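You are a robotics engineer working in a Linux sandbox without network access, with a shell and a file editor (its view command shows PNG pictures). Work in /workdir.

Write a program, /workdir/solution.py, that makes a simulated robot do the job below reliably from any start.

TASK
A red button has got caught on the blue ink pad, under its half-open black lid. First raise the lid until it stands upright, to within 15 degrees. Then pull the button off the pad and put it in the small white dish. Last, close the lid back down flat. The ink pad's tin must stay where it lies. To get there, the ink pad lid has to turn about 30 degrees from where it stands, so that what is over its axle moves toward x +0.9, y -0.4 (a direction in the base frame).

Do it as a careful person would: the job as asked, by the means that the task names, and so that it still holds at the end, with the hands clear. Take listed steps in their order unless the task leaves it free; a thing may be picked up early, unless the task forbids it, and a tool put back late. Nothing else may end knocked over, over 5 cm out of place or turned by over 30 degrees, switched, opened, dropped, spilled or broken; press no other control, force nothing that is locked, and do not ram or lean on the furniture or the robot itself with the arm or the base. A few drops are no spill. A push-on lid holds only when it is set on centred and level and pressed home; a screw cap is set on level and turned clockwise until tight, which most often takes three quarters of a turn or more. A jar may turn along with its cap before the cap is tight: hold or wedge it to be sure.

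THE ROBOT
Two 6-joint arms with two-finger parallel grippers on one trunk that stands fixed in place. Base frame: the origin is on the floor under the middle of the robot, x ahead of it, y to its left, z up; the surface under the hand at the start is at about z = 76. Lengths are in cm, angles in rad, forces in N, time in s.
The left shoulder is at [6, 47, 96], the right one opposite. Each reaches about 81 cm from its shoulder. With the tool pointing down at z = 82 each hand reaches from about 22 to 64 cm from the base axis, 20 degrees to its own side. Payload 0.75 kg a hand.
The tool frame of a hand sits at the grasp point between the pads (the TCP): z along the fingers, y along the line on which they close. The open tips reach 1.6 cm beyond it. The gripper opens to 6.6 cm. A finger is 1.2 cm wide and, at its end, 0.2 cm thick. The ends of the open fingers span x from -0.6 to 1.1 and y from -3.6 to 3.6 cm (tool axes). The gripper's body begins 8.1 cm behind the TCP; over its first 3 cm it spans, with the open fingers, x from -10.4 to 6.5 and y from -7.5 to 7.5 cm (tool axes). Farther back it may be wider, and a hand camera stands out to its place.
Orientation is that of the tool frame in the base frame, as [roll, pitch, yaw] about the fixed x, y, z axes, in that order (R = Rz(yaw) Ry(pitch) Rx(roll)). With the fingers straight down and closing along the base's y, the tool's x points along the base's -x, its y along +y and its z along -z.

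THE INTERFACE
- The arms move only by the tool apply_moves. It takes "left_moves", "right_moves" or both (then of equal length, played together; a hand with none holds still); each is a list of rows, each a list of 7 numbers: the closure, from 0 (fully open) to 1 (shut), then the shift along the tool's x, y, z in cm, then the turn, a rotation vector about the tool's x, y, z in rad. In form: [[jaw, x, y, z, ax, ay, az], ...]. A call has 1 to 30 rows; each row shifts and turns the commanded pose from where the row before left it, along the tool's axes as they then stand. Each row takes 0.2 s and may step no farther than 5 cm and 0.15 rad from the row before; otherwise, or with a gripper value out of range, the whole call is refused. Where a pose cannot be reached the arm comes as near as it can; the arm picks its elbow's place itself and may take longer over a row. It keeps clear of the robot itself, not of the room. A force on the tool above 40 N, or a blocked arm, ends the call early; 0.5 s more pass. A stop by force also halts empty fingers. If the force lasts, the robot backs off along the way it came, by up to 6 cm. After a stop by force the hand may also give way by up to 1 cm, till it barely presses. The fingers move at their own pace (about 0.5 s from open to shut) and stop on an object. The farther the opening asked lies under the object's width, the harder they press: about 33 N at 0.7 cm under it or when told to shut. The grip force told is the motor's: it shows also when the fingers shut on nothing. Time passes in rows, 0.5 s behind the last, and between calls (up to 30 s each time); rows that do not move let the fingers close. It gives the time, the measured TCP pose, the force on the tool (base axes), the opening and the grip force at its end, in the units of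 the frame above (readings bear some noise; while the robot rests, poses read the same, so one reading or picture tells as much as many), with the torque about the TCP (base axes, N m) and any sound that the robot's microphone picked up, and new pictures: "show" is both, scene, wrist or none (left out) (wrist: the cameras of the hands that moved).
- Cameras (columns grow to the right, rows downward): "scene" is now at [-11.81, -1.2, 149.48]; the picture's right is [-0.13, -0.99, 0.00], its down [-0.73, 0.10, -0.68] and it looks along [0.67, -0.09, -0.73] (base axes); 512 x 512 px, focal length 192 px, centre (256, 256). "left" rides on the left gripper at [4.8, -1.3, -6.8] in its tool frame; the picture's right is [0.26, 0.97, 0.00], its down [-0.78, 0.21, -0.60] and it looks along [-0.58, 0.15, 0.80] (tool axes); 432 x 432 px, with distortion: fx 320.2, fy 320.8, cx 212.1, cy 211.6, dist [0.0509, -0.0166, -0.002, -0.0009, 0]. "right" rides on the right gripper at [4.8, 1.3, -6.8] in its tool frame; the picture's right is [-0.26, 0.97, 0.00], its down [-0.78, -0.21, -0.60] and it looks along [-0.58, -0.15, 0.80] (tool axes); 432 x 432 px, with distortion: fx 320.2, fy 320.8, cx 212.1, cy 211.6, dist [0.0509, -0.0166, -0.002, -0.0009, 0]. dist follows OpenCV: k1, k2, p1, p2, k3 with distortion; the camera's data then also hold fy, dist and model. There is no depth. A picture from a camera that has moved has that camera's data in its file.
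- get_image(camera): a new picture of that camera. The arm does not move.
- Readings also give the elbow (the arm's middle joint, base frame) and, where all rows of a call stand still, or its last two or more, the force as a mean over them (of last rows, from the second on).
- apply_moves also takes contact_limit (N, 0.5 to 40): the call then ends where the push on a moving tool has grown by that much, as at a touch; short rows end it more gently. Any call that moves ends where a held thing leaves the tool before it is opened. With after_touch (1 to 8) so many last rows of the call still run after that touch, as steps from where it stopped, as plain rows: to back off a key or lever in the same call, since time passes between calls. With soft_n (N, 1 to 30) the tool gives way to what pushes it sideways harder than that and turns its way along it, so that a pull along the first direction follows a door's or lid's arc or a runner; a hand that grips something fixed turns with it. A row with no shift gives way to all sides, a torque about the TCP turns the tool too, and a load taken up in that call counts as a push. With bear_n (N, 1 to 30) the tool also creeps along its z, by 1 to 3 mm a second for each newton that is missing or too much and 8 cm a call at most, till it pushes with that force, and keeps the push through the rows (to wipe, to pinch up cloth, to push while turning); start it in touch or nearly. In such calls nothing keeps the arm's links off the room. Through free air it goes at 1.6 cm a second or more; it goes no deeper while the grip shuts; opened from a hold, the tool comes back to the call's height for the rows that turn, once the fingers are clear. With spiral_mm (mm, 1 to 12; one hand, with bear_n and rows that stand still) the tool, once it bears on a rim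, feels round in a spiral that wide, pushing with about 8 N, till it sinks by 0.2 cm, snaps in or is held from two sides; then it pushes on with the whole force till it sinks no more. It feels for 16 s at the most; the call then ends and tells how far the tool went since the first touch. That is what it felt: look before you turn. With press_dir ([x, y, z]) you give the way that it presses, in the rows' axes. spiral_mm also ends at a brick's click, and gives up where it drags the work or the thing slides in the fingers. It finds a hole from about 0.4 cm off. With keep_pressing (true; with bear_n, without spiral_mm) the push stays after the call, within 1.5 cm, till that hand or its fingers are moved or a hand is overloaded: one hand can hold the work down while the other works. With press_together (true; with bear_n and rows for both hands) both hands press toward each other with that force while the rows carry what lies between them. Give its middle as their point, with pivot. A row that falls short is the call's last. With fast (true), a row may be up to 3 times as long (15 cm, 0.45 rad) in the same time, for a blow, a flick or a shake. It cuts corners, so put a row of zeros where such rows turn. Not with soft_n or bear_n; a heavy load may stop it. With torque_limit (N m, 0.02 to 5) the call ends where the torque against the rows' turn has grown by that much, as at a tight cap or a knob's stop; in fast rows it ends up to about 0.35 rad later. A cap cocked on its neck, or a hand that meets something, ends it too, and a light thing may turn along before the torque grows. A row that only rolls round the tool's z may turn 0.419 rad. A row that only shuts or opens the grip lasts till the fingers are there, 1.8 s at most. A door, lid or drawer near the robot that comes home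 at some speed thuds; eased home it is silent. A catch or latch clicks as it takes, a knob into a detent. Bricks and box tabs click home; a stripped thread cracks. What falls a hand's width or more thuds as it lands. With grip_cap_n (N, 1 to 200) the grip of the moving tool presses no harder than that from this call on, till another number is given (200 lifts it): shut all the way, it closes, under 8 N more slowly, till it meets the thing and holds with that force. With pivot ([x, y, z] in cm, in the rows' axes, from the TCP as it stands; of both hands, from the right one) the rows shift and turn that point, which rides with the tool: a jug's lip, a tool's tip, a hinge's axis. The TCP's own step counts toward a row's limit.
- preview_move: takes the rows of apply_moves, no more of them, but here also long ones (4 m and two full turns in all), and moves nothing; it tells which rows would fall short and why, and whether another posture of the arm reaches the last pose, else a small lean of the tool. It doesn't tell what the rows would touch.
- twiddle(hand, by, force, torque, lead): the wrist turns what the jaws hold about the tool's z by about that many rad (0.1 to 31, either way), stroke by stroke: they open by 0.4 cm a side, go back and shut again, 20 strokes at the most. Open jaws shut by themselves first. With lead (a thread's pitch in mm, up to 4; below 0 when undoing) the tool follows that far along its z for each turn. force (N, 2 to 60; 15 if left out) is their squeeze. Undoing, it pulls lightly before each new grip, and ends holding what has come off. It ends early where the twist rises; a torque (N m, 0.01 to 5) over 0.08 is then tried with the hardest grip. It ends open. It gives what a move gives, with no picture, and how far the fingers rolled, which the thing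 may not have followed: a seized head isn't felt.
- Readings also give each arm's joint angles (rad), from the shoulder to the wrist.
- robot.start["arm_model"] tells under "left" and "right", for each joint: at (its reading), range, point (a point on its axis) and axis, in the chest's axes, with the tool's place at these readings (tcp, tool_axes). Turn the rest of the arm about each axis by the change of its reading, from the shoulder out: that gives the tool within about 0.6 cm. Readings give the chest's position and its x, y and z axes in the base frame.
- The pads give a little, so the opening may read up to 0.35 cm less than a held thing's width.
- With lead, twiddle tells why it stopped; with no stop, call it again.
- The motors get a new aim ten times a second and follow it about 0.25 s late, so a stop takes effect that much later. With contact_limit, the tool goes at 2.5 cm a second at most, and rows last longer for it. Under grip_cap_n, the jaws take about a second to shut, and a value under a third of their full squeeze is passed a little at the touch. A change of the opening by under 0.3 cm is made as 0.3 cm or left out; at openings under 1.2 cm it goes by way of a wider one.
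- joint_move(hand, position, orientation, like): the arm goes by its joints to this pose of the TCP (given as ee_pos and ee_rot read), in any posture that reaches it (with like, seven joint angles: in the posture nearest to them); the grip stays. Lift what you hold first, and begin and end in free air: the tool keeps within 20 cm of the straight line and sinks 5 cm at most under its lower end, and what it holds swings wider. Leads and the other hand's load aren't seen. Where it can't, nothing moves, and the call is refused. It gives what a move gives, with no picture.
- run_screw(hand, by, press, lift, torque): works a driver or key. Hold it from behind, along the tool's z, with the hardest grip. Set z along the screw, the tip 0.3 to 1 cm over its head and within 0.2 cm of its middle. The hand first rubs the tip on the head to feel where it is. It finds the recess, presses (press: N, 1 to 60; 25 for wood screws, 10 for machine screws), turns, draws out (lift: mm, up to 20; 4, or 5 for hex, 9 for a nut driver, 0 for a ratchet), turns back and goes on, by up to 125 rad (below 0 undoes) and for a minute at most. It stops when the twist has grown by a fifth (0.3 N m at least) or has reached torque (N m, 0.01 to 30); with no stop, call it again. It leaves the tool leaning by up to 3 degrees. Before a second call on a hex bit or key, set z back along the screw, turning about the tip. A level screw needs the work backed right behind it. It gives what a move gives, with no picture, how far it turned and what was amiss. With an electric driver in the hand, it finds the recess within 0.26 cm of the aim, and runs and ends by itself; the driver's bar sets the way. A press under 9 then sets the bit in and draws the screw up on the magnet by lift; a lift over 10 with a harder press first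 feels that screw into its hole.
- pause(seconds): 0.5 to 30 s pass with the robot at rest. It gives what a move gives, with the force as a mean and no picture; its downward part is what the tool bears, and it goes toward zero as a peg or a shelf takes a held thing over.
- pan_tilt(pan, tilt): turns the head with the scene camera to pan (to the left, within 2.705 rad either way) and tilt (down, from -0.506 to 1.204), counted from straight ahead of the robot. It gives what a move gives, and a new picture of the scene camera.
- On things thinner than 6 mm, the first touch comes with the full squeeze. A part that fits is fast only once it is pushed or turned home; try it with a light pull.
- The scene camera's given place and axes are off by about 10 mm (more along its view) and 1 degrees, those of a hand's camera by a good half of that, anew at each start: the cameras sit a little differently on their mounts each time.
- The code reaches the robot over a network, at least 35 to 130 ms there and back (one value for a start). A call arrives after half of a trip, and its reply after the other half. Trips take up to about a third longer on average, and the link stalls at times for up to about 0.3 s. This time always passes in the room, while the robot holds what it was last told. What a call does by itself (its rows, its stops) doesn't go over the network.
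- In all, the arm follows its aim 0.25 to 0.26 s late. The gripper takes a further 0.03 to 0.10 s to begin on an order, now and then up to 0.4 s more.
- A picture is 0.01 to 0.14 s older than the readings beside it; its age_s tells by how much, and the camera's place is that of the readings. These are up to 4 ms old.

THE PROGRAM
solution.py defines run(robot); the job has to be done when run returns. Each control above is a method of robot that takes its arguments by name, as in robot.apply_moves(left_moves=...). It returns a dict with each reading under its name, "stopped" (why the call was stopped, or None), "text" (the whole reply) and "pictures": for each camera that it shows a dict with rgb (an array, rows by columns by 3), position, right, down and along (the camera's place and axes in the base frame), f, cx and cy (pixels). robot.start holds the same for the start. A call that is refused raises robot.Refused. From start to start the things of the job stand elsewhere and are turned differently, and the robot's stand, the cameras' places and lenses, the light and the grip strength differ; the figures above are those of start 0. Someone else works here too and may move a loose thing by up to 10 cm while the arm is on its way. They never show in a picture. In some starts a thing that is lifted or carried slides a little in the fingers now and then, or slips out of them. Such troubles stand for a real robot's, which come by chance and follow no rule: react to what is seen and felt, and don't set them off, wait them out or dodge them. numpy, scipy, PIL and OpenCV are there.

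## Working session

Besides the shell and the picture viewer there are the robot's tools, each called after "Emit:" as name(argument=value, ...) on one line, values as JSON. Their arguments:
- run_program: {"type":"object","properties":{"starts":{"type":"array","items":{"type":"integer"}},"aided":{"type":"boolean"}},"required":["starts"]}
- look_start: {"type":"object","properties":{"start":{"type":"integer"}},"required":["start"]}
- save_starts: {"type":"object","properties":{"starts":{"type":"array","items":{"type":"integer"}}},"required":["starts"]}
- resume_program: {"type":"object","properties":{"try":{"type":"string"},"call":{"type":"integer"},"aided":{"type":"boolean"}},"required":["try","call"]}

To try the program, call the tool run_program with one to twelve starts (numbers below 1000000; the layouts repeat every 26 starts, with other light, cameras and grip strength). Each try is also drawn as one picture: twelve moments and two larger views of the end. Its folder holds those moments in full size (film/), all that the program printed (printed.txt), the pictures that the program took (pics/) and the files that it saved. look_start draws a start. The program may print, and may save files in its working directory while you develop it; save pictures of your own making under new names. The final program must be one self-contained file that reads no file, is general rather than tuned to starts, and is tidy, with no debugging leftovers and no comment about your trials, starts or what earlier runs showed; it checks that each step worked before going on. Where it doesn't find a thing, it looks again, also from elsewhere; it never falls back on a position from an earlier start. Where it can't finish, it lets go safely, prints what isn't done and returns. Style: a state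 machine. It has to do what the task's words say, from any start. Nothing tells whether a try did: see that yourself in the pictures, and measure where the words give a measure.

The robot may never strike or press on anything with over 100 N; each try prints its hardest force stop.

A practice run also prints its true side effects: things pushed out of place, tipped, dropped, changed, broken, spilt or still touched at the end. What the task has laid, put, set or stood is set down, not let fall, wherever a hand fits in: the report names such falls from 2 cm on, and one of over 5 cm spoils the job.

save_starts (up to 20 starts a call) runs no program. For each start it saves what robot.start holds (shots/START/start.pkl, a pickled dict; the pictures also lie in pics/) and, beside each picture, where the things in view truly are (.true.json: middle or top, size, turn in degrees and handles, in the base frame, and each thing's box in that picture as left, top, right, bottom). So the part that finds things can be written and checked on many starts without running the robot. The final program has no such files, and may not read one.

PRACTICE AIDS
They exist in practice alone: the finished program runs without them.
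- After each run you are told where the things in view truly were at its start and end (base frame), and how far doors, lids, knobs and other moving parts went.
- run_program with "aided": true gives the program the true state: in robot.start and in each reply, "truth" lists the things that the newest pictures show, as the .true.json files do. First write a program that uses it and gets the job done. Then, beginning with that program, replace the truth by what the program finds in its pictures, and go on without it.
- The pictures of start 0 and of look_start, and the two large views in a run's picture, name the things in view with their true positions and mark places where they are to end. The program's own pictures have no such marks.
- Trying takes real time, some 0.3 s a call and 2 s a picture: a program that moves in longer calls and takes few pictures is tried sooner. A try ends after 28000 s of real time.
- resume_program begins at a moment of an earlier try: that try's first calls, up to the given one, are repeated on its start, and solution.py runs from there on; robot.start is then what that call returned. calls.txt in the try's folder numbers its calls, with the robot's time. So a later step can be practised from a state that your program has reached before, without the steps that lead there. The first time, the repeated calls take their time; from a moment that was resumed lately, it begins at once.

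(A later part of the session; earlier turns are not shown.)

Emit:
run_program(starts=[104,106,108,109,110,112,114,118,119,124], aided=true)

```text
start 104: the program ran to its end; ended at 116 s after 65 calls; force stops 0; side effects: none; picture: runs/014_start104/film.png
truly, at the start (base frame, cm): ink pad lid middle [42.6, -11.0, 80.3], turned to 59.7 degrees (shut 0.0, open 180.0); button middle [38.3, -10.4, 77.4], turned 10.0 degrees; bead dish top [49.5, 6.3, 77.0], turned -90.0 degrees; white bead dish middle [49.5, 6.3, 77.8], turned -90.0 degrees; ink pad middle [40.5, -10.0, 76.6], turned -115.0 degrees; coral floss skein middle [49.5, 31.2, 76.7], turned -92.0 degrees; teal floss skein middle [51.9, 31.0, 76.7], turned -89.0 degrees; small findings box lid middle [60.1, -14.8, 78.1], turned 137.0 degrees; yellow floss skein middle [54.3, 30.8, 76.7], turned -90.0 degrees; small findings box middle [60.1, -14.8, 77.3], turned 137.0 degrees; floss tray middle [54.5, 31.0, 77.1], turned -90.0 degrees; seed bead organiser lid middle [67.8, -6.0, 78.6], turned to -0.0 degrees (shut 0.0, open 180.0)
truly, at the end (base frame, cm): ink pad lid middle [40.6, -9.9, 77.4], turned to -0.0 degrees (shut 0.0, open 180.0); bead dish top [49.5, 6.3, 77.0], turned -90.0 degrees; coral floss skein middle [49.5, 31.2, 76.7], turned -92.0 degrees; ink pad middle [40.6, -9.9, 76.6], turned -115.0 degrees; teal floss skein middle [51.9, 31.0, 76.7], turned -89.0 degrees; yellow floss skein middle [54.3, 30.8, 76.7], turned -90.0 degrees; floss tray middle [54.5, 31.0, 77.1], turned -90.0 degrees; white bead dish middle [49.5, 6.3, 77.8], turned -90.0 degrees; small hoop inner ring middle [55.0, 50.5, 76.5], turned -90.0 degrees; small hoop outer ring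 middle [55.7, 50.5, 76.5], turned -90.0 degrees; tailor's chalk middle [56.2, -49.3, 76.3], turned -55.0 degrees; small findings box lid middle [60.1, -14.8, 78.1], turned 137.0 degrees; small findings box middle [60.1, -14.8, 77.3], turned 137.0 degrees
truly, parts that move: ink pad lid turns from 0 (shut) to 180 (open) degrees: 59.7 at the start, -0 to 94 on the way, -0 at the end; seed bead organiser lid turns from 0 (shut) to 180 (open) degrees: -0 at the start, -0 to -0 on the way, -0 at the end; cut bead organiser lid turns from 0 (shut) to 180 (open) degrees: -0 at the start, -0 to -0 on the way, -0 at the end

start 106: the program ran to its end; ended at 117 s after 65 calls; force stops 0; side effects: none; picture: runs/014_start106/film.png
truly, at the start (base frame, cm): ink pad lid middle [42.6, -6.0, 80.3], turned to 59.7 degrees (shut 0.0, open 180.0); button middle [40.8, -3.8, 77.4], turned 101.0 degrees; bead dish top [49.5, 11.3, 77.0], turned -90.0 degrees; ink pad middle [40.5, -5.0, 76.6], turned -115.0 degrees; white bead dish middle [49.5, 11.3, 77.8], turned -90.0 degrees; small findings box lid middle [60.1, -9.8, 78.1], turned 137.0 degrees; small findings box middle [60.1, -9.8, 77.3], turned 137.0 degrees
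truly, at the end (base frame, cm): ink pad lid middle [40.5, -5.0, 77.4], turned to -0.0 degrees (shut 0.0, open 180.0); button middle [49.2, 11.7, 77.2], turned 78.0 degrees; bead dish top [49.7, 11.5, 77.0], turned -90.0 degrees; coral floss skein middle [49.5, 36.2, 76.7], turned -92.0 degrees; teal floss skein middle [51.9, 36.0, 76.7], turned -89.0 degrees; yellow floss skein middle [54.3, 35.8, 76.7], turned -90.0 degrees; floss tray middle [54.5, 36.0, 77.1], turned -90.0 degrees; ink pad middle [40.5, -5.0, 76.6], turned -115.0 degrees; white bead dish middle [49.7, 11.5, 77.8], turned -90.0 degrees; tailor's chalk middle [56.2, -44.3, 76.3], turned -55.0 degrees; small hoop outer ring middle [55.7, 55.5, 76.5], turned -90.0 degrees; small findings box lid middle [60.1, -9.8, 78.1], turned 137.0 degrees
truly, parts that move: ink pad lid turns from 0 (shut) to 180 (open) degrees: 59.7 at the start, -0 to 94.6 on the way, -0 at the end; seed bead organiser lid turns from 0 (shut) to 180 (open) degrees: -0 at the start, -0 to -0 on the way, -0 at the end; cut bead organiser lid turns from 0 (shut) to 180 (open) degrees: -0 at the start, -0 to -0 on the way, -0 at the end

start 108: the program ran to its end; ended at 118 s after 70 calls; force stops 1, the hardest at 40 N; side effects: none; picture: runs/014_start108/film.png
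truly, at the start (base frame, cm): ink pad lid middle [42.6, -1.0, 80.3], turned to 59.7 degrees (shut 0.0, open 180.0); button middle [41.6, 2.1, 77.4], turned -173.0 degrees; bead dish top [49.5, 16.3, 77.0], turned -90.0 degrees; ink pad middle [40.5, 0.0, 76.6], turned -115.0 degrees; white bead dish middle [49.5, 16.3, 77.8], turned -90.0 degrees; coral floss skein middle [49.5, 41.2, 76.7], turned -92.0 degrees; small findings box lid middle [60.1, -4.8, 78.1], turned 137.0 degrees; teal floss skein middle [51.9, 41.0, 76.7], turned -89.0 degrees; small findings box middle [60.1, -4.8, 77.3], turned 137.0 degrees; yellow floss skein middle [54.3, 40.8, 76.7], turned -90.0 degrees; floss tray middle [54.5, 41.0, 77.1], turned -90.0 degrees; black felt sheet middle [67.4, -4.8, 76.4], turned -90.0 degrees; seed bead organiser lid middle [67.8, 4.0, 78.6], turned to -0.0 degrees (shut 0.0, open 180.0); seed bead organiser middle [67.9, 4.0, 77.5], turned 47.0 degrees; cut bead organiser lid middle [69.7, -17.3, 78.6], turned to -0.0 degrees (shut 0.0, open 180.0)
truly, at the end (base frame, cm): ink pad lid middle [40.6, 0.1, 77.4], turned to -0.0 degrees (shut 0.0, open 180.0); bead dish top [49.8, 16.6, 77.0], turned -90.0 degrees; coral floss skein middle [49.5, 41.2, 76.7], turned -92.0 degrees; white bead dish middle [49.8, 16.6, 77.8], turned -90.0 degrees; teal floss skein middle [51.9, 41.0, 76.7], turned -89.0 degrees; yellow floss skein middle [54.3, 40.8, 76.7], turned -90.0 degrees; floss tray middle [54.5, 41.0, 77.1], turned -90.0 degrees; tailor's chalk middle [56.2, -39.3, 76.3], turned -55.0 degrees; ink pad middle [40.6, 0.1, 76.6], turned -115.0 degrees
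truly, parts that move: ink pad lid turns from 0 (shut) to 180 (open) degrees: 59.7 at the start, -0 to 96.3 on the way, -0 at the end; seed bead organiser lid turns from 0 (shut) to 180 (open) degrees: -0 at the start, -0 to -0 on the way, -0 at the end; cut bead organiser lid turns from 0 (shut) to 180 (open) degrees: -0 at the start, -0 to -0 on the way, -0 at the end

start 109: the program ran to its end; ended at 58 s after 30 calls; force stops 0; side effects: none; picture: runs/014_start109/film.png
truly, at the start (base frame, cm): ink pad lid middle [42.6, -11.0, 80.3], turned to 59.7 degrees (shut 0.0, open 180.0); button middle [40.3, -12.7, 77.4], turned 175.0 degrees; bead dish top [49.5, 6.3, 77.0], turned -90.0 degrees; ink pad middle [40.5, -10.0, 76.6], turned -115.0 degrees; white bead dish middle [49.5, 6.3, 77.8], turned -90.0 degrees; small findings box lid middle [60.1, -14.8, 78.1], turned 137.0 degrees; small findings box middle [60.1, -14.8, 77.3], turned 137.0 degrees; black felt sheet middle [67.4, -14.8, 76.4], turned -90.0 degrees; cut bead organiser lid middle [69.7, -27.3, 78.6], turned to -0.0 degrees (shut 0.0, open 180.0); cut bead organiser middle [69.8, -27.2, 77.5], turned 137.0 degrees; seed bead organiser lid middle [67.8, -6.0, 78.6], turned to -0.0 degrees (shut 0.0, open 180.0); coral floss skein middle [49.5, 31.2, 76.7], turned -92.0 degrees; tailor's chalk middle [56.2, -49.3, 76.3], turned -55.0 degrees; seed bead organiser middle [67.9, -6.0, 77.5], turned 47.0 degrees; grid mat middle [70.8, -15.0, 76.1], turned -90.0 degrees; teal floss skein middle [51.9, 31.0, 76.7], turned -89.0 degrees
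truly, at the end (base frame, cm): ink pad lid middle [44.7, -12.0, 80.5], turned to 94.0 degrees (shut 0.0, open 180.0); bead dish top [49.5, 6.3, 77.0], turned -90.0 degrees; coral floss skein middle [49.5, 31.2, 76.7], turned -92.0 degrees; teal floss skein middle [51.9, 31.0, 76.7], turned -89.0 degrees; ink pad middle [40.5, -10.0, 76.6], turned -115.0 degrees; yellow floss skein middle [54.3, 30.8, 76.7], turned -90.0 degrees; floss tray middle [54.5, 31.0, 77.1], turned -90.0 degrees; white bead dish middle [49.5, 6.3, 77.8], turned -90.0 degrees; tailor's chalk middle [56.2, -49.3, 76.3], turned -55.0 degrees; small hoop inner ring middle [55.0, 50.5, 76.5], turned -90.0 degrees; small hoop outer ring middle [55.7, 50.5, 76.5], turned -90.0 degrees
truly, parts that move: ink pad lid turns from 0 (shut) to 180 (open) degrees: 59.7 at the start, 59.7 to 94 on the way, 94 at the end; cut bead organiser lid turns from 0 (shut) to 180 (open) degrees: -0 at the start, -0 to -0 on the way, -0 at the end; seed bead organiser lid turns from 0 (shut) to 180 (open) degrees: -0 at the start, -0 to -0 on the way, -0 at the end

start 110: the program ran to its end; ended at 117 s after 67 calls; force stops 0; side effects: none; picture: runs/014_start110/film.png
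truly, at the start (base frame, cm): ink pad lid middle [42.6, -11.0, 80.3], turned to 59.7 degrees (shut 0.0, open 180.0); button middle [38.3, -11.7, 77.4], turned -60.0 degrees; bead dish top [49.5, 6.3, 77.0], turned -90.0 degrees; white bead dish middle [49.5, 6.3, 77.8], turned -90.0 degrees; ink pad middle [40.5, -10.0, 76.6], turned -115.0 degrees; coral floss skein middle [49.5, 31.2, 76.7], turned -92.0 degrees; teal floss skein middle [51.9, 31.0, 76.7], turned -89.0 degrees; yellow floss skein middle [54.3, 30.8, 76.7], turned -90.0 degrees; floss tray middle [54.5, 31.0, 77.1], turned -90.0 degrees; small findings box lid middle [60.1, -14.9, 78.1], turned 137.0 degrees; small findings box middle [60.1, -14.9, 77.3], turned 137.0 degrees; seed bead organiser lid middle [67.8, -6.0, 78.6], turned to -0.0 degrees (shut 0.0, open 180.0)
truly, at the end (base frame, cm): ink pad lid middle [40.5, -10.0, 77.4], turned to -0.0 degrees (shut 0.0, open 180.0); bead dish top [49.5, 6.3, 77.0], turned -90.0 degrees; coral floss skein middle [49.5, 31.2, 76.7], turned -92.0 degrees; ink pad middle [40.5, -10.0, 76.6], turned -115.0 degrees; teal floss skein middle [51.9, 31.0, 76.7], turned -89.0 degrees; yellow floss skein middle [54.3, 30.8, 76.7], turned -90.0 degrees; floss tray middle [54.5, 31.0, 77.1], turned -90.0 degrees; white bead dish middle [49.5, 6.3, 77.8], turned -90.0 degrees; tailor's chalk middle [56.2, -49.4, 76.3], turned -55.0 degrees; small hoop inner ring middle [55.0, 50.5, 76.5], turned -90.0 degrees; small hoop outer ring middle [55.7, 50.5, 76.5], turned -90.0 degrees; small findings box lid middle [60.1, -14.9, 78.1], turned 137.0 degrees; small findings box middle [60.1, -14.9, 77.3], turned 137.0 degrees
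truly, parts that move: ink pad lid turns from 0 (shut) to 180 (open) degrees: 59.7 at the start, -0 to 95 on the way, -0 at the end; seed bead organiser lid turns from 0 (shut) to 180 (open) degrees: -0 at the start, -0 to -0 on the way, -0 at the end; cut bead organiser lid turns from 0 (shut) to 180 (open) degrees: -0 at the start, -0 to -0 on the way, -0 at the end

start 112: the program ran to its end; ended at 115 s after 64 calls; force stops 0; side effects: none; picture: runs/014_start112/film.png
truly, at the start (base frame, cm): ink pad lid middle [42.6, -11.0, 80.3], turned to 59.7 degrees (shut 0.0, open 180.0); button middle [37.7, -12.3, 77.4], turned -53.0 degrees; bead dish top [49.5, 6.3, 77.0], turned -90.0 degrees; ink pad middle [40.5, -10.0, 76.6], turned -115.0 degrees; white bead dish middle [49.5, 6.3, 77.8], turned -90.0 degrees; small findings box lid middle [60.1, -14.9, 78.1], turned 137.0 degrees; small findings box middle [60.1, -14.9, 77.3], turned 137.0 degrees; black felt sheet middle [67.4, -14.8, 76.4], turned -90.0 degrees; cut bead organiser lid middle [69.7, -27.3, 78.6], turned to -0.0 degrees (shut 0.0, open 180.0); seed bead organiser lid middle [67.8, -6.0, 78.6], turned to -0.0 degrees (shut 0.0, open 180.0); cut bead organiser middle [69.8, -27.2, 77.5], turned 137.0 degrees; coral floss skein middle [49.5, 31.2, 76.7], turned -92.0 degrees; seed bead organiser middle [67.9, -6.0, 77.5], turned 47.0 degrees; grid mat middle [70.8, -15.0, 76.1], turned -90.0 degrees; teal floss skein middle [51.9, 31.0, 76.7], turned -89.0 degrees; tailor's chalk middle [56.2, -49.4, 76.3], turned -55.0 degrees
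truly, at the end (base frame, cm): ink pad lid middle [40.4, -10.1, 77.4], turned to -0.0 degrees (shut 0.0, open 180.0); bead dish top [49.5, 6.3, 77.0], turned -90.0 degrees; coral floss skein middle [49.5, 31.2, 76.7], turned -92.0 degrees; teal floss skein middle [51.9, 31.0, 76.7], turned -89.0 degrees; yellow floss skein middle [54.3, 30.8, 76.7], turned -90.0 degrees; floss tray middle [54.5, 31.0, 77.1], turned -90.0 degrees; white bead dish middle [49.5, 6.3, 77.8], turned -90.0 degrees; tailor's chalk middle [56.2, -49.4, 76.3], turned -55.0 degrees; small hoop inner ring middle [55.0, 50.5, 76.5], turned -90.0 degrees; small hoop outer ring middle [55.7, 50.5, 76.5], turned -90.0 degrees; small findings box lid middle [60.1, -14.9, 78.1], turned 137.0 degrees; small findings box middle [60.1, -14.9, 77.3], turned 137.0 degrees
truly, parts that move: ink pad lid turns from 0 (shut) to 180 (open) degrees: 59.7 at the start, -0 to 92.9 on the way, -0 at the end; cut bead organiser lid turns from 0 (shut) to 180 (open) degrees: -0 at the start, -0 to -0 on the way, -0 at the end; seed bead organiser lid turns from 0 (shut) to 180 (open) degrees: -0 at the start, -0 to -0 on the way, -0 at the end

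start 114: the program ran to its end; ended at 119 s after 66 calls; force stops 0; side effects: none; picture: runs/014_start114/film.png
truly, at the start (base frame, cm): ink pad lid middle [42.6, -16.0, 80.3], turned to 59.7 degrees (shut 0.0, open 180.0); button middle [39.5, -15.8, 77.4], turned 110.0 degrees; bead dish top [49.5, 1.3, 77.0], turned -90.0 degrees; white bead dish middle [49.5, 1.3, 77.8], turned -90.0 degrees; ink pad middle [40.5, -15.0, 76.6], turned -115.0 degrees; coral floss skein middle [49.5, 26.2, 76.7], turned -92.0 degrees; teal floss skein middle [51.9, 26.0, 76.7], turned -89.0 degrees; yellow floss skein middle [54.3, 25.8, 76.7], turned -90.0 degrees; floss tray middle [54.5, 26.0, 77.1], turned -90.0 degrees
truly, at the end (base frame, cm): ink pad lid middle [40.4, -15.2, 77.4], turned to -0.0 degrees (shut 0.0, open 180.0); bead dish top [49.5, 1.3, 77.0], turned -90.0 degrees; ink pad middle [40.4, -15.2, 76.6], turned -115.0 degrees; coral floss skein middle [49.5, 26.2, 76.7], turned -92.0 degrees; teal floss skein middle [51.9, 26.0, 76.7], turned -89.0 degrees; yellow floss skein middle [54.3, 25.8, 76.7], turned -90.0 degrees; floss tray middle [54.5, 26.0, 77.1], turned -90.0 degrees; small hoop inner ring middle [55.0, 45.5, 76.5], turned -90.0 degrees; small hoop outer ring middle [55.7, 45.5, 76.5], turned -90.0 degrees; small findings box lid middle [60.1, -19.8, 78.1], turned 137.0 degrees; small findings box middle [60.1, -19.8, 77.3], turned 137.0 degrees; tailor's chalk middle [56.2, -54.3, 76.3], turned -55.0 degrees; small hoop thumbscrew middle [61.1, 46.5, 76.5], turned to 0.0 degrees (shut 0.0, open 1440.0); white bead dish middle [49.5, 1.3, 77.8], turned -90.0 degrees
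truly, parts that move: ink pad lid turns from 0 (shut) to 180 (open) degrees: 59.7 at the start, -0 to 94 on the way, -0 at the end; small hoop thumbscrew turns from 0 (shut) to 1440 (open) degrees: 0 at the start, 0 to 0 on the way, 0 at the end; seed bead organiser lid turns from 0 (shut) to 180 (open) degrees: -0 at the start, -0 to -0 on the way, -0 at the end; cut bead organiser lid turns from 0 (shut) to 180 (open) degrees: -0 at the start, -0 to -0 on the way, -0 at the end

start 118: the program ran to its end; ended at 125 s after 72 calls; force stops 0; side effects: none; picture: runs/014_start118/film.png
truly, at the start (base frame, cm): ink pad lid middle [42.6, -11.0, 80.3], turned to 59.7 degrees (shut 0.0, open 180.0); button middle [42.7, -6.8, 77.4], turned -83.0 degrees; bead dish top [49.5, 6.3, 77.0], turned -90.0 degrees; white bead dish middle [49.5, 6.3, 77.8], turned -90.0 degrees; ink pad middle [40.5, -10.0, 76.6], turned -115.0 degrees; coral floss skein middle [49.5, 31.2, 76.7], turned -92.0 degrees; teal floss skein middle [51.9, 31.0, 76.7], turned -89.0 degrees; yellow floss skein middle [54.3, 30.8, 76.7], turned -90.0 degrees; floss tray middle [54.5, 31.0, 77.1], turned -90.0 degrees; small findings box lid middle [60.1, -14.8, 78.1], turned 137.0 degrees
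truly, at the end (base frame, cm): ink pad lid middle [40.4, -10.2, 77.4], turned to -0.0 degrees (shut 0.0, open 180.0); bead dish top [49.5, 6.3, 77.0], turned -90.0 degrees; coral floss skein middle [49.5, 31.2, 76.7], turned -92.0 degrees; ink pad middle [40.5, -10.2, 76.6], turned -115.0 degrees; teal floss skein middle [51.9, 31.0, 76.7], turned -89.0 degrees; yellow floss skein middle [54.3, 30.8, 76.7], turned -90.0 degrees; floss tray middle [54.5, 31.0, 77.1], turned -90.0 degrees; white bead dish middle [49.5, 6.3, 77.8], turned -90.0 degrees; small hoop inner ring middle [55.0, 50.5, 76.5], turned -90.0 degrees; small hoop outer ring middle [55.7, 50.5, 76.5], turned -90.0 degrees; tailor's chalk middle [56.2, -49.3, 76.3], turned -55.0 degrees; small findings box lid middle [60.1, -14.8, 78.1], turned 137.0 degrees; small findings box middle [60.1, -14.8, 77.3], turned 137.0 degrees
truly, parts that move: ink pad lid turns from 0 (shut) to 180 (open) degrees: 59.7 at the start, -0 to 93.6 on the way, -0 at the end; seed bead organiser lid turns from 0 (shut) to 180 (open) degrees: -0 at the start, -0 to -0 on the way, -0 at the end; cut bead organiser lid turns from 0 (shut) to 180 (open) degrees: -0 at the start, -0 to -0 on the way, -0 at the end

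start 119: the program ran to its end; ended at 125 s after 72 calls; force stops 0; side effects: none; picture: runs/014_start119/film.png
truly, at the start (base frame, cm): ink pad lid middle [42.6, -1.0, 80.3], turned to 59.7 degrees (shut 0.0, open 180.0); button middle [40.6, 0.1, 77.4], turned -6.0 degrees; bead dish top [49.5, 16.3, 77.0], turned -90.0 degrees; white bead dish middle [49.5, 16.3, 77.8], turned -90.0 degrees; ink pad middle [40.5, 0.0, 76.6], turned -115.0 degrees; coral floss skein middle [49.5, 41.2, 76.7], turned -92.0 degrees; teal floss skein middle [51.9, 41.0, 76.7], turned -89.0 degrees; yellow floss skein middle [54.3, 40.8, 76.7], turned -90.0 degrees; floss tray middle [54.5, 41.0, 77.1], turned -90.0 degrees; small findings box lid middle [60.1, -4.8, 78.1], turned 137.0 degrees; small findings box middle [60.1, -4.8, 77.3], turned 137.0 degrees; seed bead organiser lid middle [67.8, 4.0, 78.6], turned to -0.0 degrees (shut 0.0, open 180.0)
truly, at the end (base frame, cm): ink pad lid middle [40.5, -0.2, 77.4], turned to -0.0 degrees (shut 0.0, open 180.0); bead dish top [49.7, 16.5, 77.0], turned -90.0 degrees; coral floss skein middle [49.5, 41.2, 76.7], turned -92.0 degrees; white bead dish middle [49.7, 16.5, 77.8], turned -90.0 degrees; teal floss skein middle [51.9, 41.0, 76.7], turned -89.0 degrees; floss tray middle [54.5, 41.0, 77.1], turned -90.0 degrees; tailor's chalk middle [56.2, -39.3, 76.3], turned -55.0 degrees; ink pad middle [40.5, -0.2, 76.6], turned -115.0 degrees
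truly, parts that move: ink pad lid turns from 0 (shut) to 180 (open) degrees: 59.7 at the start, -0 to 98.3 on the way, -0 at the end; seed bead organiser lid turns from 0 (shut) to 180 (open) degrees: -0 at the start, -0 to -0 on the way, -0 at the end; cut bead organiser lid turns from 0 (shut) to 180 (open) degrees: -0 at the start, -0 to -0 on the way, -0 at the end

start 124: the program ran to its end; ended at 119 s after 69 calls; force stops 0; side effects: none; picture: runs/014_start124/film.png
truly, at the start (base frame, cm): ink pad lid middle [42.6, -1.0, 80.3], turned to 59.7 degrees (shut 0.0, open 180.0); button middle [40.4, 0.2, 77.4], turned 86.0 degrees; bead dish top [49.5, 16.3, 77.0], turned -90.0 degrees; ink pad middle [40.5, 0.0, 76.6], turned -115.0 degrees; white bead dish middle [49.5, 16.3, 77.8], turned -90.0 degrees; coral floss skein middle [49.5, 41.2, 76.7], turned -92.0 degrees
truly, at the end (base frame, cm): ink pad lid middle [40.5, 0.0, 77.4], turned to -0.0 degrees (shut 0.0, open 180.0); bead dish top [49.6, 16.4, 77.0], turned -90.0 degrees; coral floss skein middle [49.5, 41.2, 76.7], turned -92.0 degrees; white bead dish middle [49.6, 16.4, 77.8], turned -90.0 degrees; teal floss skein middle [51.9, 41.0, 76.7], turned -89.0 degrees; yellow floss skein middle [54.3, 40.8, 76.7], turned -90.0 degrees; floss tray middle [54.5, 41.0, 77.1], turned -90.0 degrees; tailor's chalk middle [56.2, -39.3, 76.3], turned -55.0 degrees; ink pad middle [40.5, 0.0, 76.6], turned -115.0 degrees
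truly, parts that move: ink pad lid turns from 0 (shut) to 180 (open) degrees: 59.7 at the start, -0 to 97.5 on the way, -0 at the end; seed bead organiser lid turns from 0 (shut) to 180 (open) degrees: -0 at the start, -0 to -0 on the way, -0 at the end; cut bead organiser lid turns from 0 (shut) to 180 (open) degrees: -0 at the start, -0 to -0 on the way, -0 at the end
```

```bash
cd /workdir && python3 dev/sum.py 014
```

```text
104: .. grasp carry set_down find_button .. | y-10 tin 0.0/0.1 lid 93.7/94.0/-0.0 dish 0.0 btn [ 0.2  0.1 -0.6] pics 14
      r 0.0 dz 0.14 [ 0.07  0.07 -0.01] 2.05
106: .. grasp carry set_down find_button .. | y-5 tin 0.0/0.0 lid 94.4/94.6/-0.0 dish 0.3 btn [-0.5  0.2 -0.6] pics 14
      l 12.0 dz 0.06 [ 0.   -0.1   0.05] 2.06
108: .. grasp carry set_down find_button close_lid recover close_lid withdraw | y0 tin 0.0/0.1 lid 96.0/96.3/-0.0 dish 0.4 btn [-0.2  0.1 -0.6] pics 14
      l 0.0 dz 0.15 [ 0.08  0.02 -0.02] 2.06
     ! close_lid: the left hand was stopped: stopped in row 5 (left hand): the force on the tool passed its limit at 40 N (the readings a
109: .. grasp find_pad raise_lid give_up | y-10 tin 0.0/0.0 lid 94.0/94.0/94.0 dish 0.0 btn [ -9.2 -19.   -0.4] pics 11
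     ! The lid lies too low to get a finger under it.
     ! Not done: raise the lid; put the button in the dish; close the lid
110: .. grasp carry set_down find_button .. | y-10 tin 0.0/0.0 lid 94.8/95.0/-0.0 dish 0.0 btn [ 0.4  0.2 -0.6] pics 14
      r 0.0 dz 0.10 [ 0.05 -0.13 -0.09] 2.04
112: .. grasp carry set_down find_button .. | y-10 tin 0.0/0.1 lid 92.5/92.9/-0.0 dish 0.0 btn [ 0.2  0.  -0.6] pics 14
      r 0.0 dz -0.01 [ 0.06 -0.01 -0.11] 2.06
114: .. grasp carry set_down find_button .. | y-15 tin 0.0/0.2 lid 93.6/94.0/-0.0 dish 0.0 btn [-0.3 -0.1 -0.6] pics 14
      r 0.0 dz 0.06 [ 0.14 -0.13 -0.12] 2.06
118: .. grasp carry set_down find_button .. | y-10 tin 0.0/0.2 lid 93.3/93.6/-0.0 dish 0.0 btn [ 0.   0.4 -0.6] pics 16
      r 3.0 dz 0.13 [ 0.17  0.   -0.08] 2.07
119: .. grasp carry set_down find_button .. | y0 tin 0.0/0.2 lid 97.8/98.3/-0.0 dish 0.3 btn [-0.4 -0.1 -0.6] pics 16
      l 3.0 dz 0.00 [-0.   -0.   -0.02] 2.04
124: .. grasp carry set_down find_button .. | y0 tin 0.0/0.0 lid 97.2/97.5/-0.0 dish 0.1 btn [-0.2 -0.1 -0.6] pics 14
      l 0.0 dz 0.15 [-0.08 -0.08 -0.02] 2.07
```

```bash
cd /workdir && wc -l src/*.py && cat runs/014_start109/printed.txt | head -80
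```

```text
   45 src/a2_const.py
   18 src/a_head.py
  113 src/b_geom.py
  389 src/c_vision.py
  172 src/d_hand.py
  471 src/e_job.py
 1208 total
== calibrate
   ## truth ink pad lid [42.6, -11.0, 80.3] None None 59.7
   ## truth button [40.3, -12.7, 77.4] 175.0 0 None
   ## truth ink pad [40.5, -10.0, 76.6] -115.0 0 None
   ## truth white bead dish [49.5, 6.3, 77.8] -90.0 0 None
        l 12 at [25.86 30.97 97.3 ] err [-0.14 -0.03  0.3 ] [-1.1 -0.6 -0. ] lag [-1 12 -5 10 -5 -5] ways [-1 -1  1  0  1 -1] open 6.6 F [11 -8  0]
        r  7 at [ 25.95 -31.11  97.16] err [-0.05 -0.11  0.16] [ 0.6 -0.7  0.2] lag [ 0 16 -4 -1  3 -4] ways [-1 -1  1  1 -1 -1] open 6.6 F [10  8  2]
    pic 0 call 5 left t None
      fingers [ 4.38 -0.73 -8.78] 1.0
    pic 1 call 6 right t None
      fingers [ 5.17  1.77 -8.61] 0.8333333333333334
        r  4 at [ 21.99 -30.93  90.88] err [-0.01  0.07 -0.12] [-0.2  0.1 -0.2] lag [ -3 -15  -5  -1   1  -5] ways [ 1  1  1  1 -1  1] open 6.6 F [ 2 -1  6]
    pic 2 call 8 right t None
      fingers [ 5.17  1.77 -8.61] 0.8333333333333334
        r  5 at [ 24.16 -21.65  91.15] err [0.16 0.05 0.15] [ 0.  -0.3 -0.1] lag [ -4 -16   7  -5  -6  -3] ways [ 1  1 -1  1  1  1] open 6.6 F [ -8 -10  -2]
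    pic 3 call 10 right t None
      fingers [ 5.17  1.78 -8.61] 0.8333333333333334
== find_pad
        r  5 at [ 26.03 -30.96  97.13] err [0.03 0.04 0.13] [ 0.2 -0.1  0.2] lag [ 2 15  5  4 -4 -1] ways [-1 -1 -1 -1  1 -1] open 6.6 F [ 2  2 -8]
    pic 4 call 12 scene t 15.5
        r 12 at [30.63 -6.8  88.11] err [-0.08 -0.2  -0.39] [-0.8  0.1  0.2] lag [ -3 -11   7  -3   0  -6] ways [ 1  1 -1 -1  1  1] open 6.6 F [ -8 -14   0]
    pic 5 call 14 right t None
      pad fit 0.99 232 [ 0.15 -0.93 -0.26] [-2.83 -1.48 -1.98 59.29]
      pad [40.23 -9.02 76.  ] -23.3 righting [ 0.    0.   -0.02] [-3.19 -0.19  0.  ]
      button fit 1.0 90 [ 40.02 -11.68  77.57] [-1.4   0.04]
== raise_lid
        r  9 at [37.23 -7.84 81.02] err [ 0.   -0.11 -0.14] [ 0.   0.1 -0.3] lag [ -5 -10  -7  -1   6  -2] ways [ 1  1  1 -1 -1  1] open 6.6 F [1 3 5]
        r  6 at [39.14 -8.36 81.24] err [0.08 0.16 0.08] [ 0.3 -0.2 -0. ] lag [ 2 -9  6 -5  3  6] ways [-1  1 -1  0 -1 -1] open 6.6 F [ -8 -12   4]
   ## truth ink pad lid [44.7, -12.0, 80.5] None None 93.9
   ## truth button [40.3, -12.7, 77.4] 174.0 0 None
        r 20 at [ 43.66 -10.44  82.76] err [-0.1   0.1   0.07] [-0.  -0.2 -0.3] lag [  6  -9   4 -10   5  15] ways [-1  1 -1  1  0 -1] open 6.6 F [-11 -11   2]
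   ## truth ink pad lid [44.7, -12.0, 80.5] None None 94.0
        r  3 at [40.87 -9.55 82.2 ] err [-0.13 -0.19 -0.49] [-0.9  0.5 -0.2] lag [ -2  36 -16  -1   7   1] ways [ 1 -1  1 -1  1  1] open 6.6 F [11 15 -7]
        r  3 at [40.89 -9.46 87.47] err [ 0.02  0.08 -0.03] [ 0.1  0.2 -0.1] lag [ 1 38 -4 -5  8  8] ways [ 0 -1 -1  1  1 -1] open 6.6 F [ 0  0 -9]
        r  5 at [31.1  -5.17 88.53] err [ 0.06 -0.1   0.03] [-0.1 -0.4  0.2] lag [ -1  34 -15 -14   4  10] ways [ 1 -1  1  1  1 -1] open 6.6 F [ 9 15 -4]
    pic 6 call 21 right t None
      pad fit 0.88 283 [-0.19 -0.12  0.01] [-0.04  0.22  0.43 92.83]
      pad [40.43 -9.1  76.  ] -23.7 righting [ 0.    0.   -0.03] [-3.13  0.03  0.01]
== raise_lid
== find_dish
        r 13 at [ 25.95 -30.95  97.33] err [-0.05  0.05  0.33] [ 1.1 -1.  -0.1] lag [ 2 12 -6  1 -6  3] ways [-1 -1  1 -1  1 -1] open 6.6 F [11  8  0]
    pic 7 call 23 scene t 40.0
      dish [49.53  6.3  79.1 ] 0.3484868662188545
== grasp
      option left 0.58 0.05 (-54, 27, np.float64(1.7128059088969305))
      option right 0.05 0.58 (-24, 3, np.float64(1.0856383994847196))
        r 12 at [32.67 -8.51 86.92] err [-0.03 -0.05 -0.64] [-1.1  0.7  0.2] lag [-4 -5 -5 -1  8 -6] ways [ 1  1 -1 -1  1  1] open 6.6 F [ -8 -14  -1]
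    pic 8 call 25 right t None
      pad fit 1.0 189 [-1.65  0.12 -0.81] [ 0.   -5.27 -0.21 -6.3 ]
      pad [41.23 -9.53 76.  ] -23.5 righting [ 0.    0.   -0.29] [-5.23 -4.8  -0.13]
== find_pad
        r 12 at [ 25.81 -30.92  97.12] err [-0.19  0.08  0.12] [ 0.9 -1.1 -0.5] lag [  3  10  -3   4 -10   7] ways [-1 -1  1  0  1 -1] open 6.6 F [11  7  0]
    pic 9 call 27 scene t 50.4
        r 12 at [30.88 -6.76 87.86] err [-0.05 -0.06 -0.64] [-1.   0.5  0.1] lag [-2 -8  3 -4  0 -1] ways [ 1  1 -1 -1  1  1] open 6.6 F [ -9 -13   1]
    pic 10 call 29 right t None
      pad fit 0.99 152 [-0.78 -1.41 -0.26] [-0.37 -0.01 -1.43 -6.49]
      pad [41.48 -9.62 76.  ] -23.8 righting [ 0.    0.   -0.53] [-5.58 -4.65 -0.11]
== raise_lid
The lid lies too low to get a finger under it.
== give_up
        r 12 at [ 25.9  -30.83  97.26] err [-0.1   0.17  0.26] [ 1.  -0.6 -0.1] lag [ 3 13 -6  6 -8  5] ways [-1 -1  1 -1  1 -1] open 6.6 F [11  7  0]
Not done: raise the lid; put the button in the dish; close the lid
                                                                                                                                                                                                                                                                                                                                                                                                                                                                                                                                                                                                                                                                                                                                                                                                                                                                                                                                                                                                                                                                                                                                                                                                                                                                                                                                                                                                                                              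                                                                                                                                                                                                                                                                                                                                                                                                                                                                                                                                                                                                                                                                                                                                                                                                                                                                                                                                                                                                                                                                                                                                                                                                                                                                                                                                                                                                                                                                                                                                                                                                                                                                          
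```

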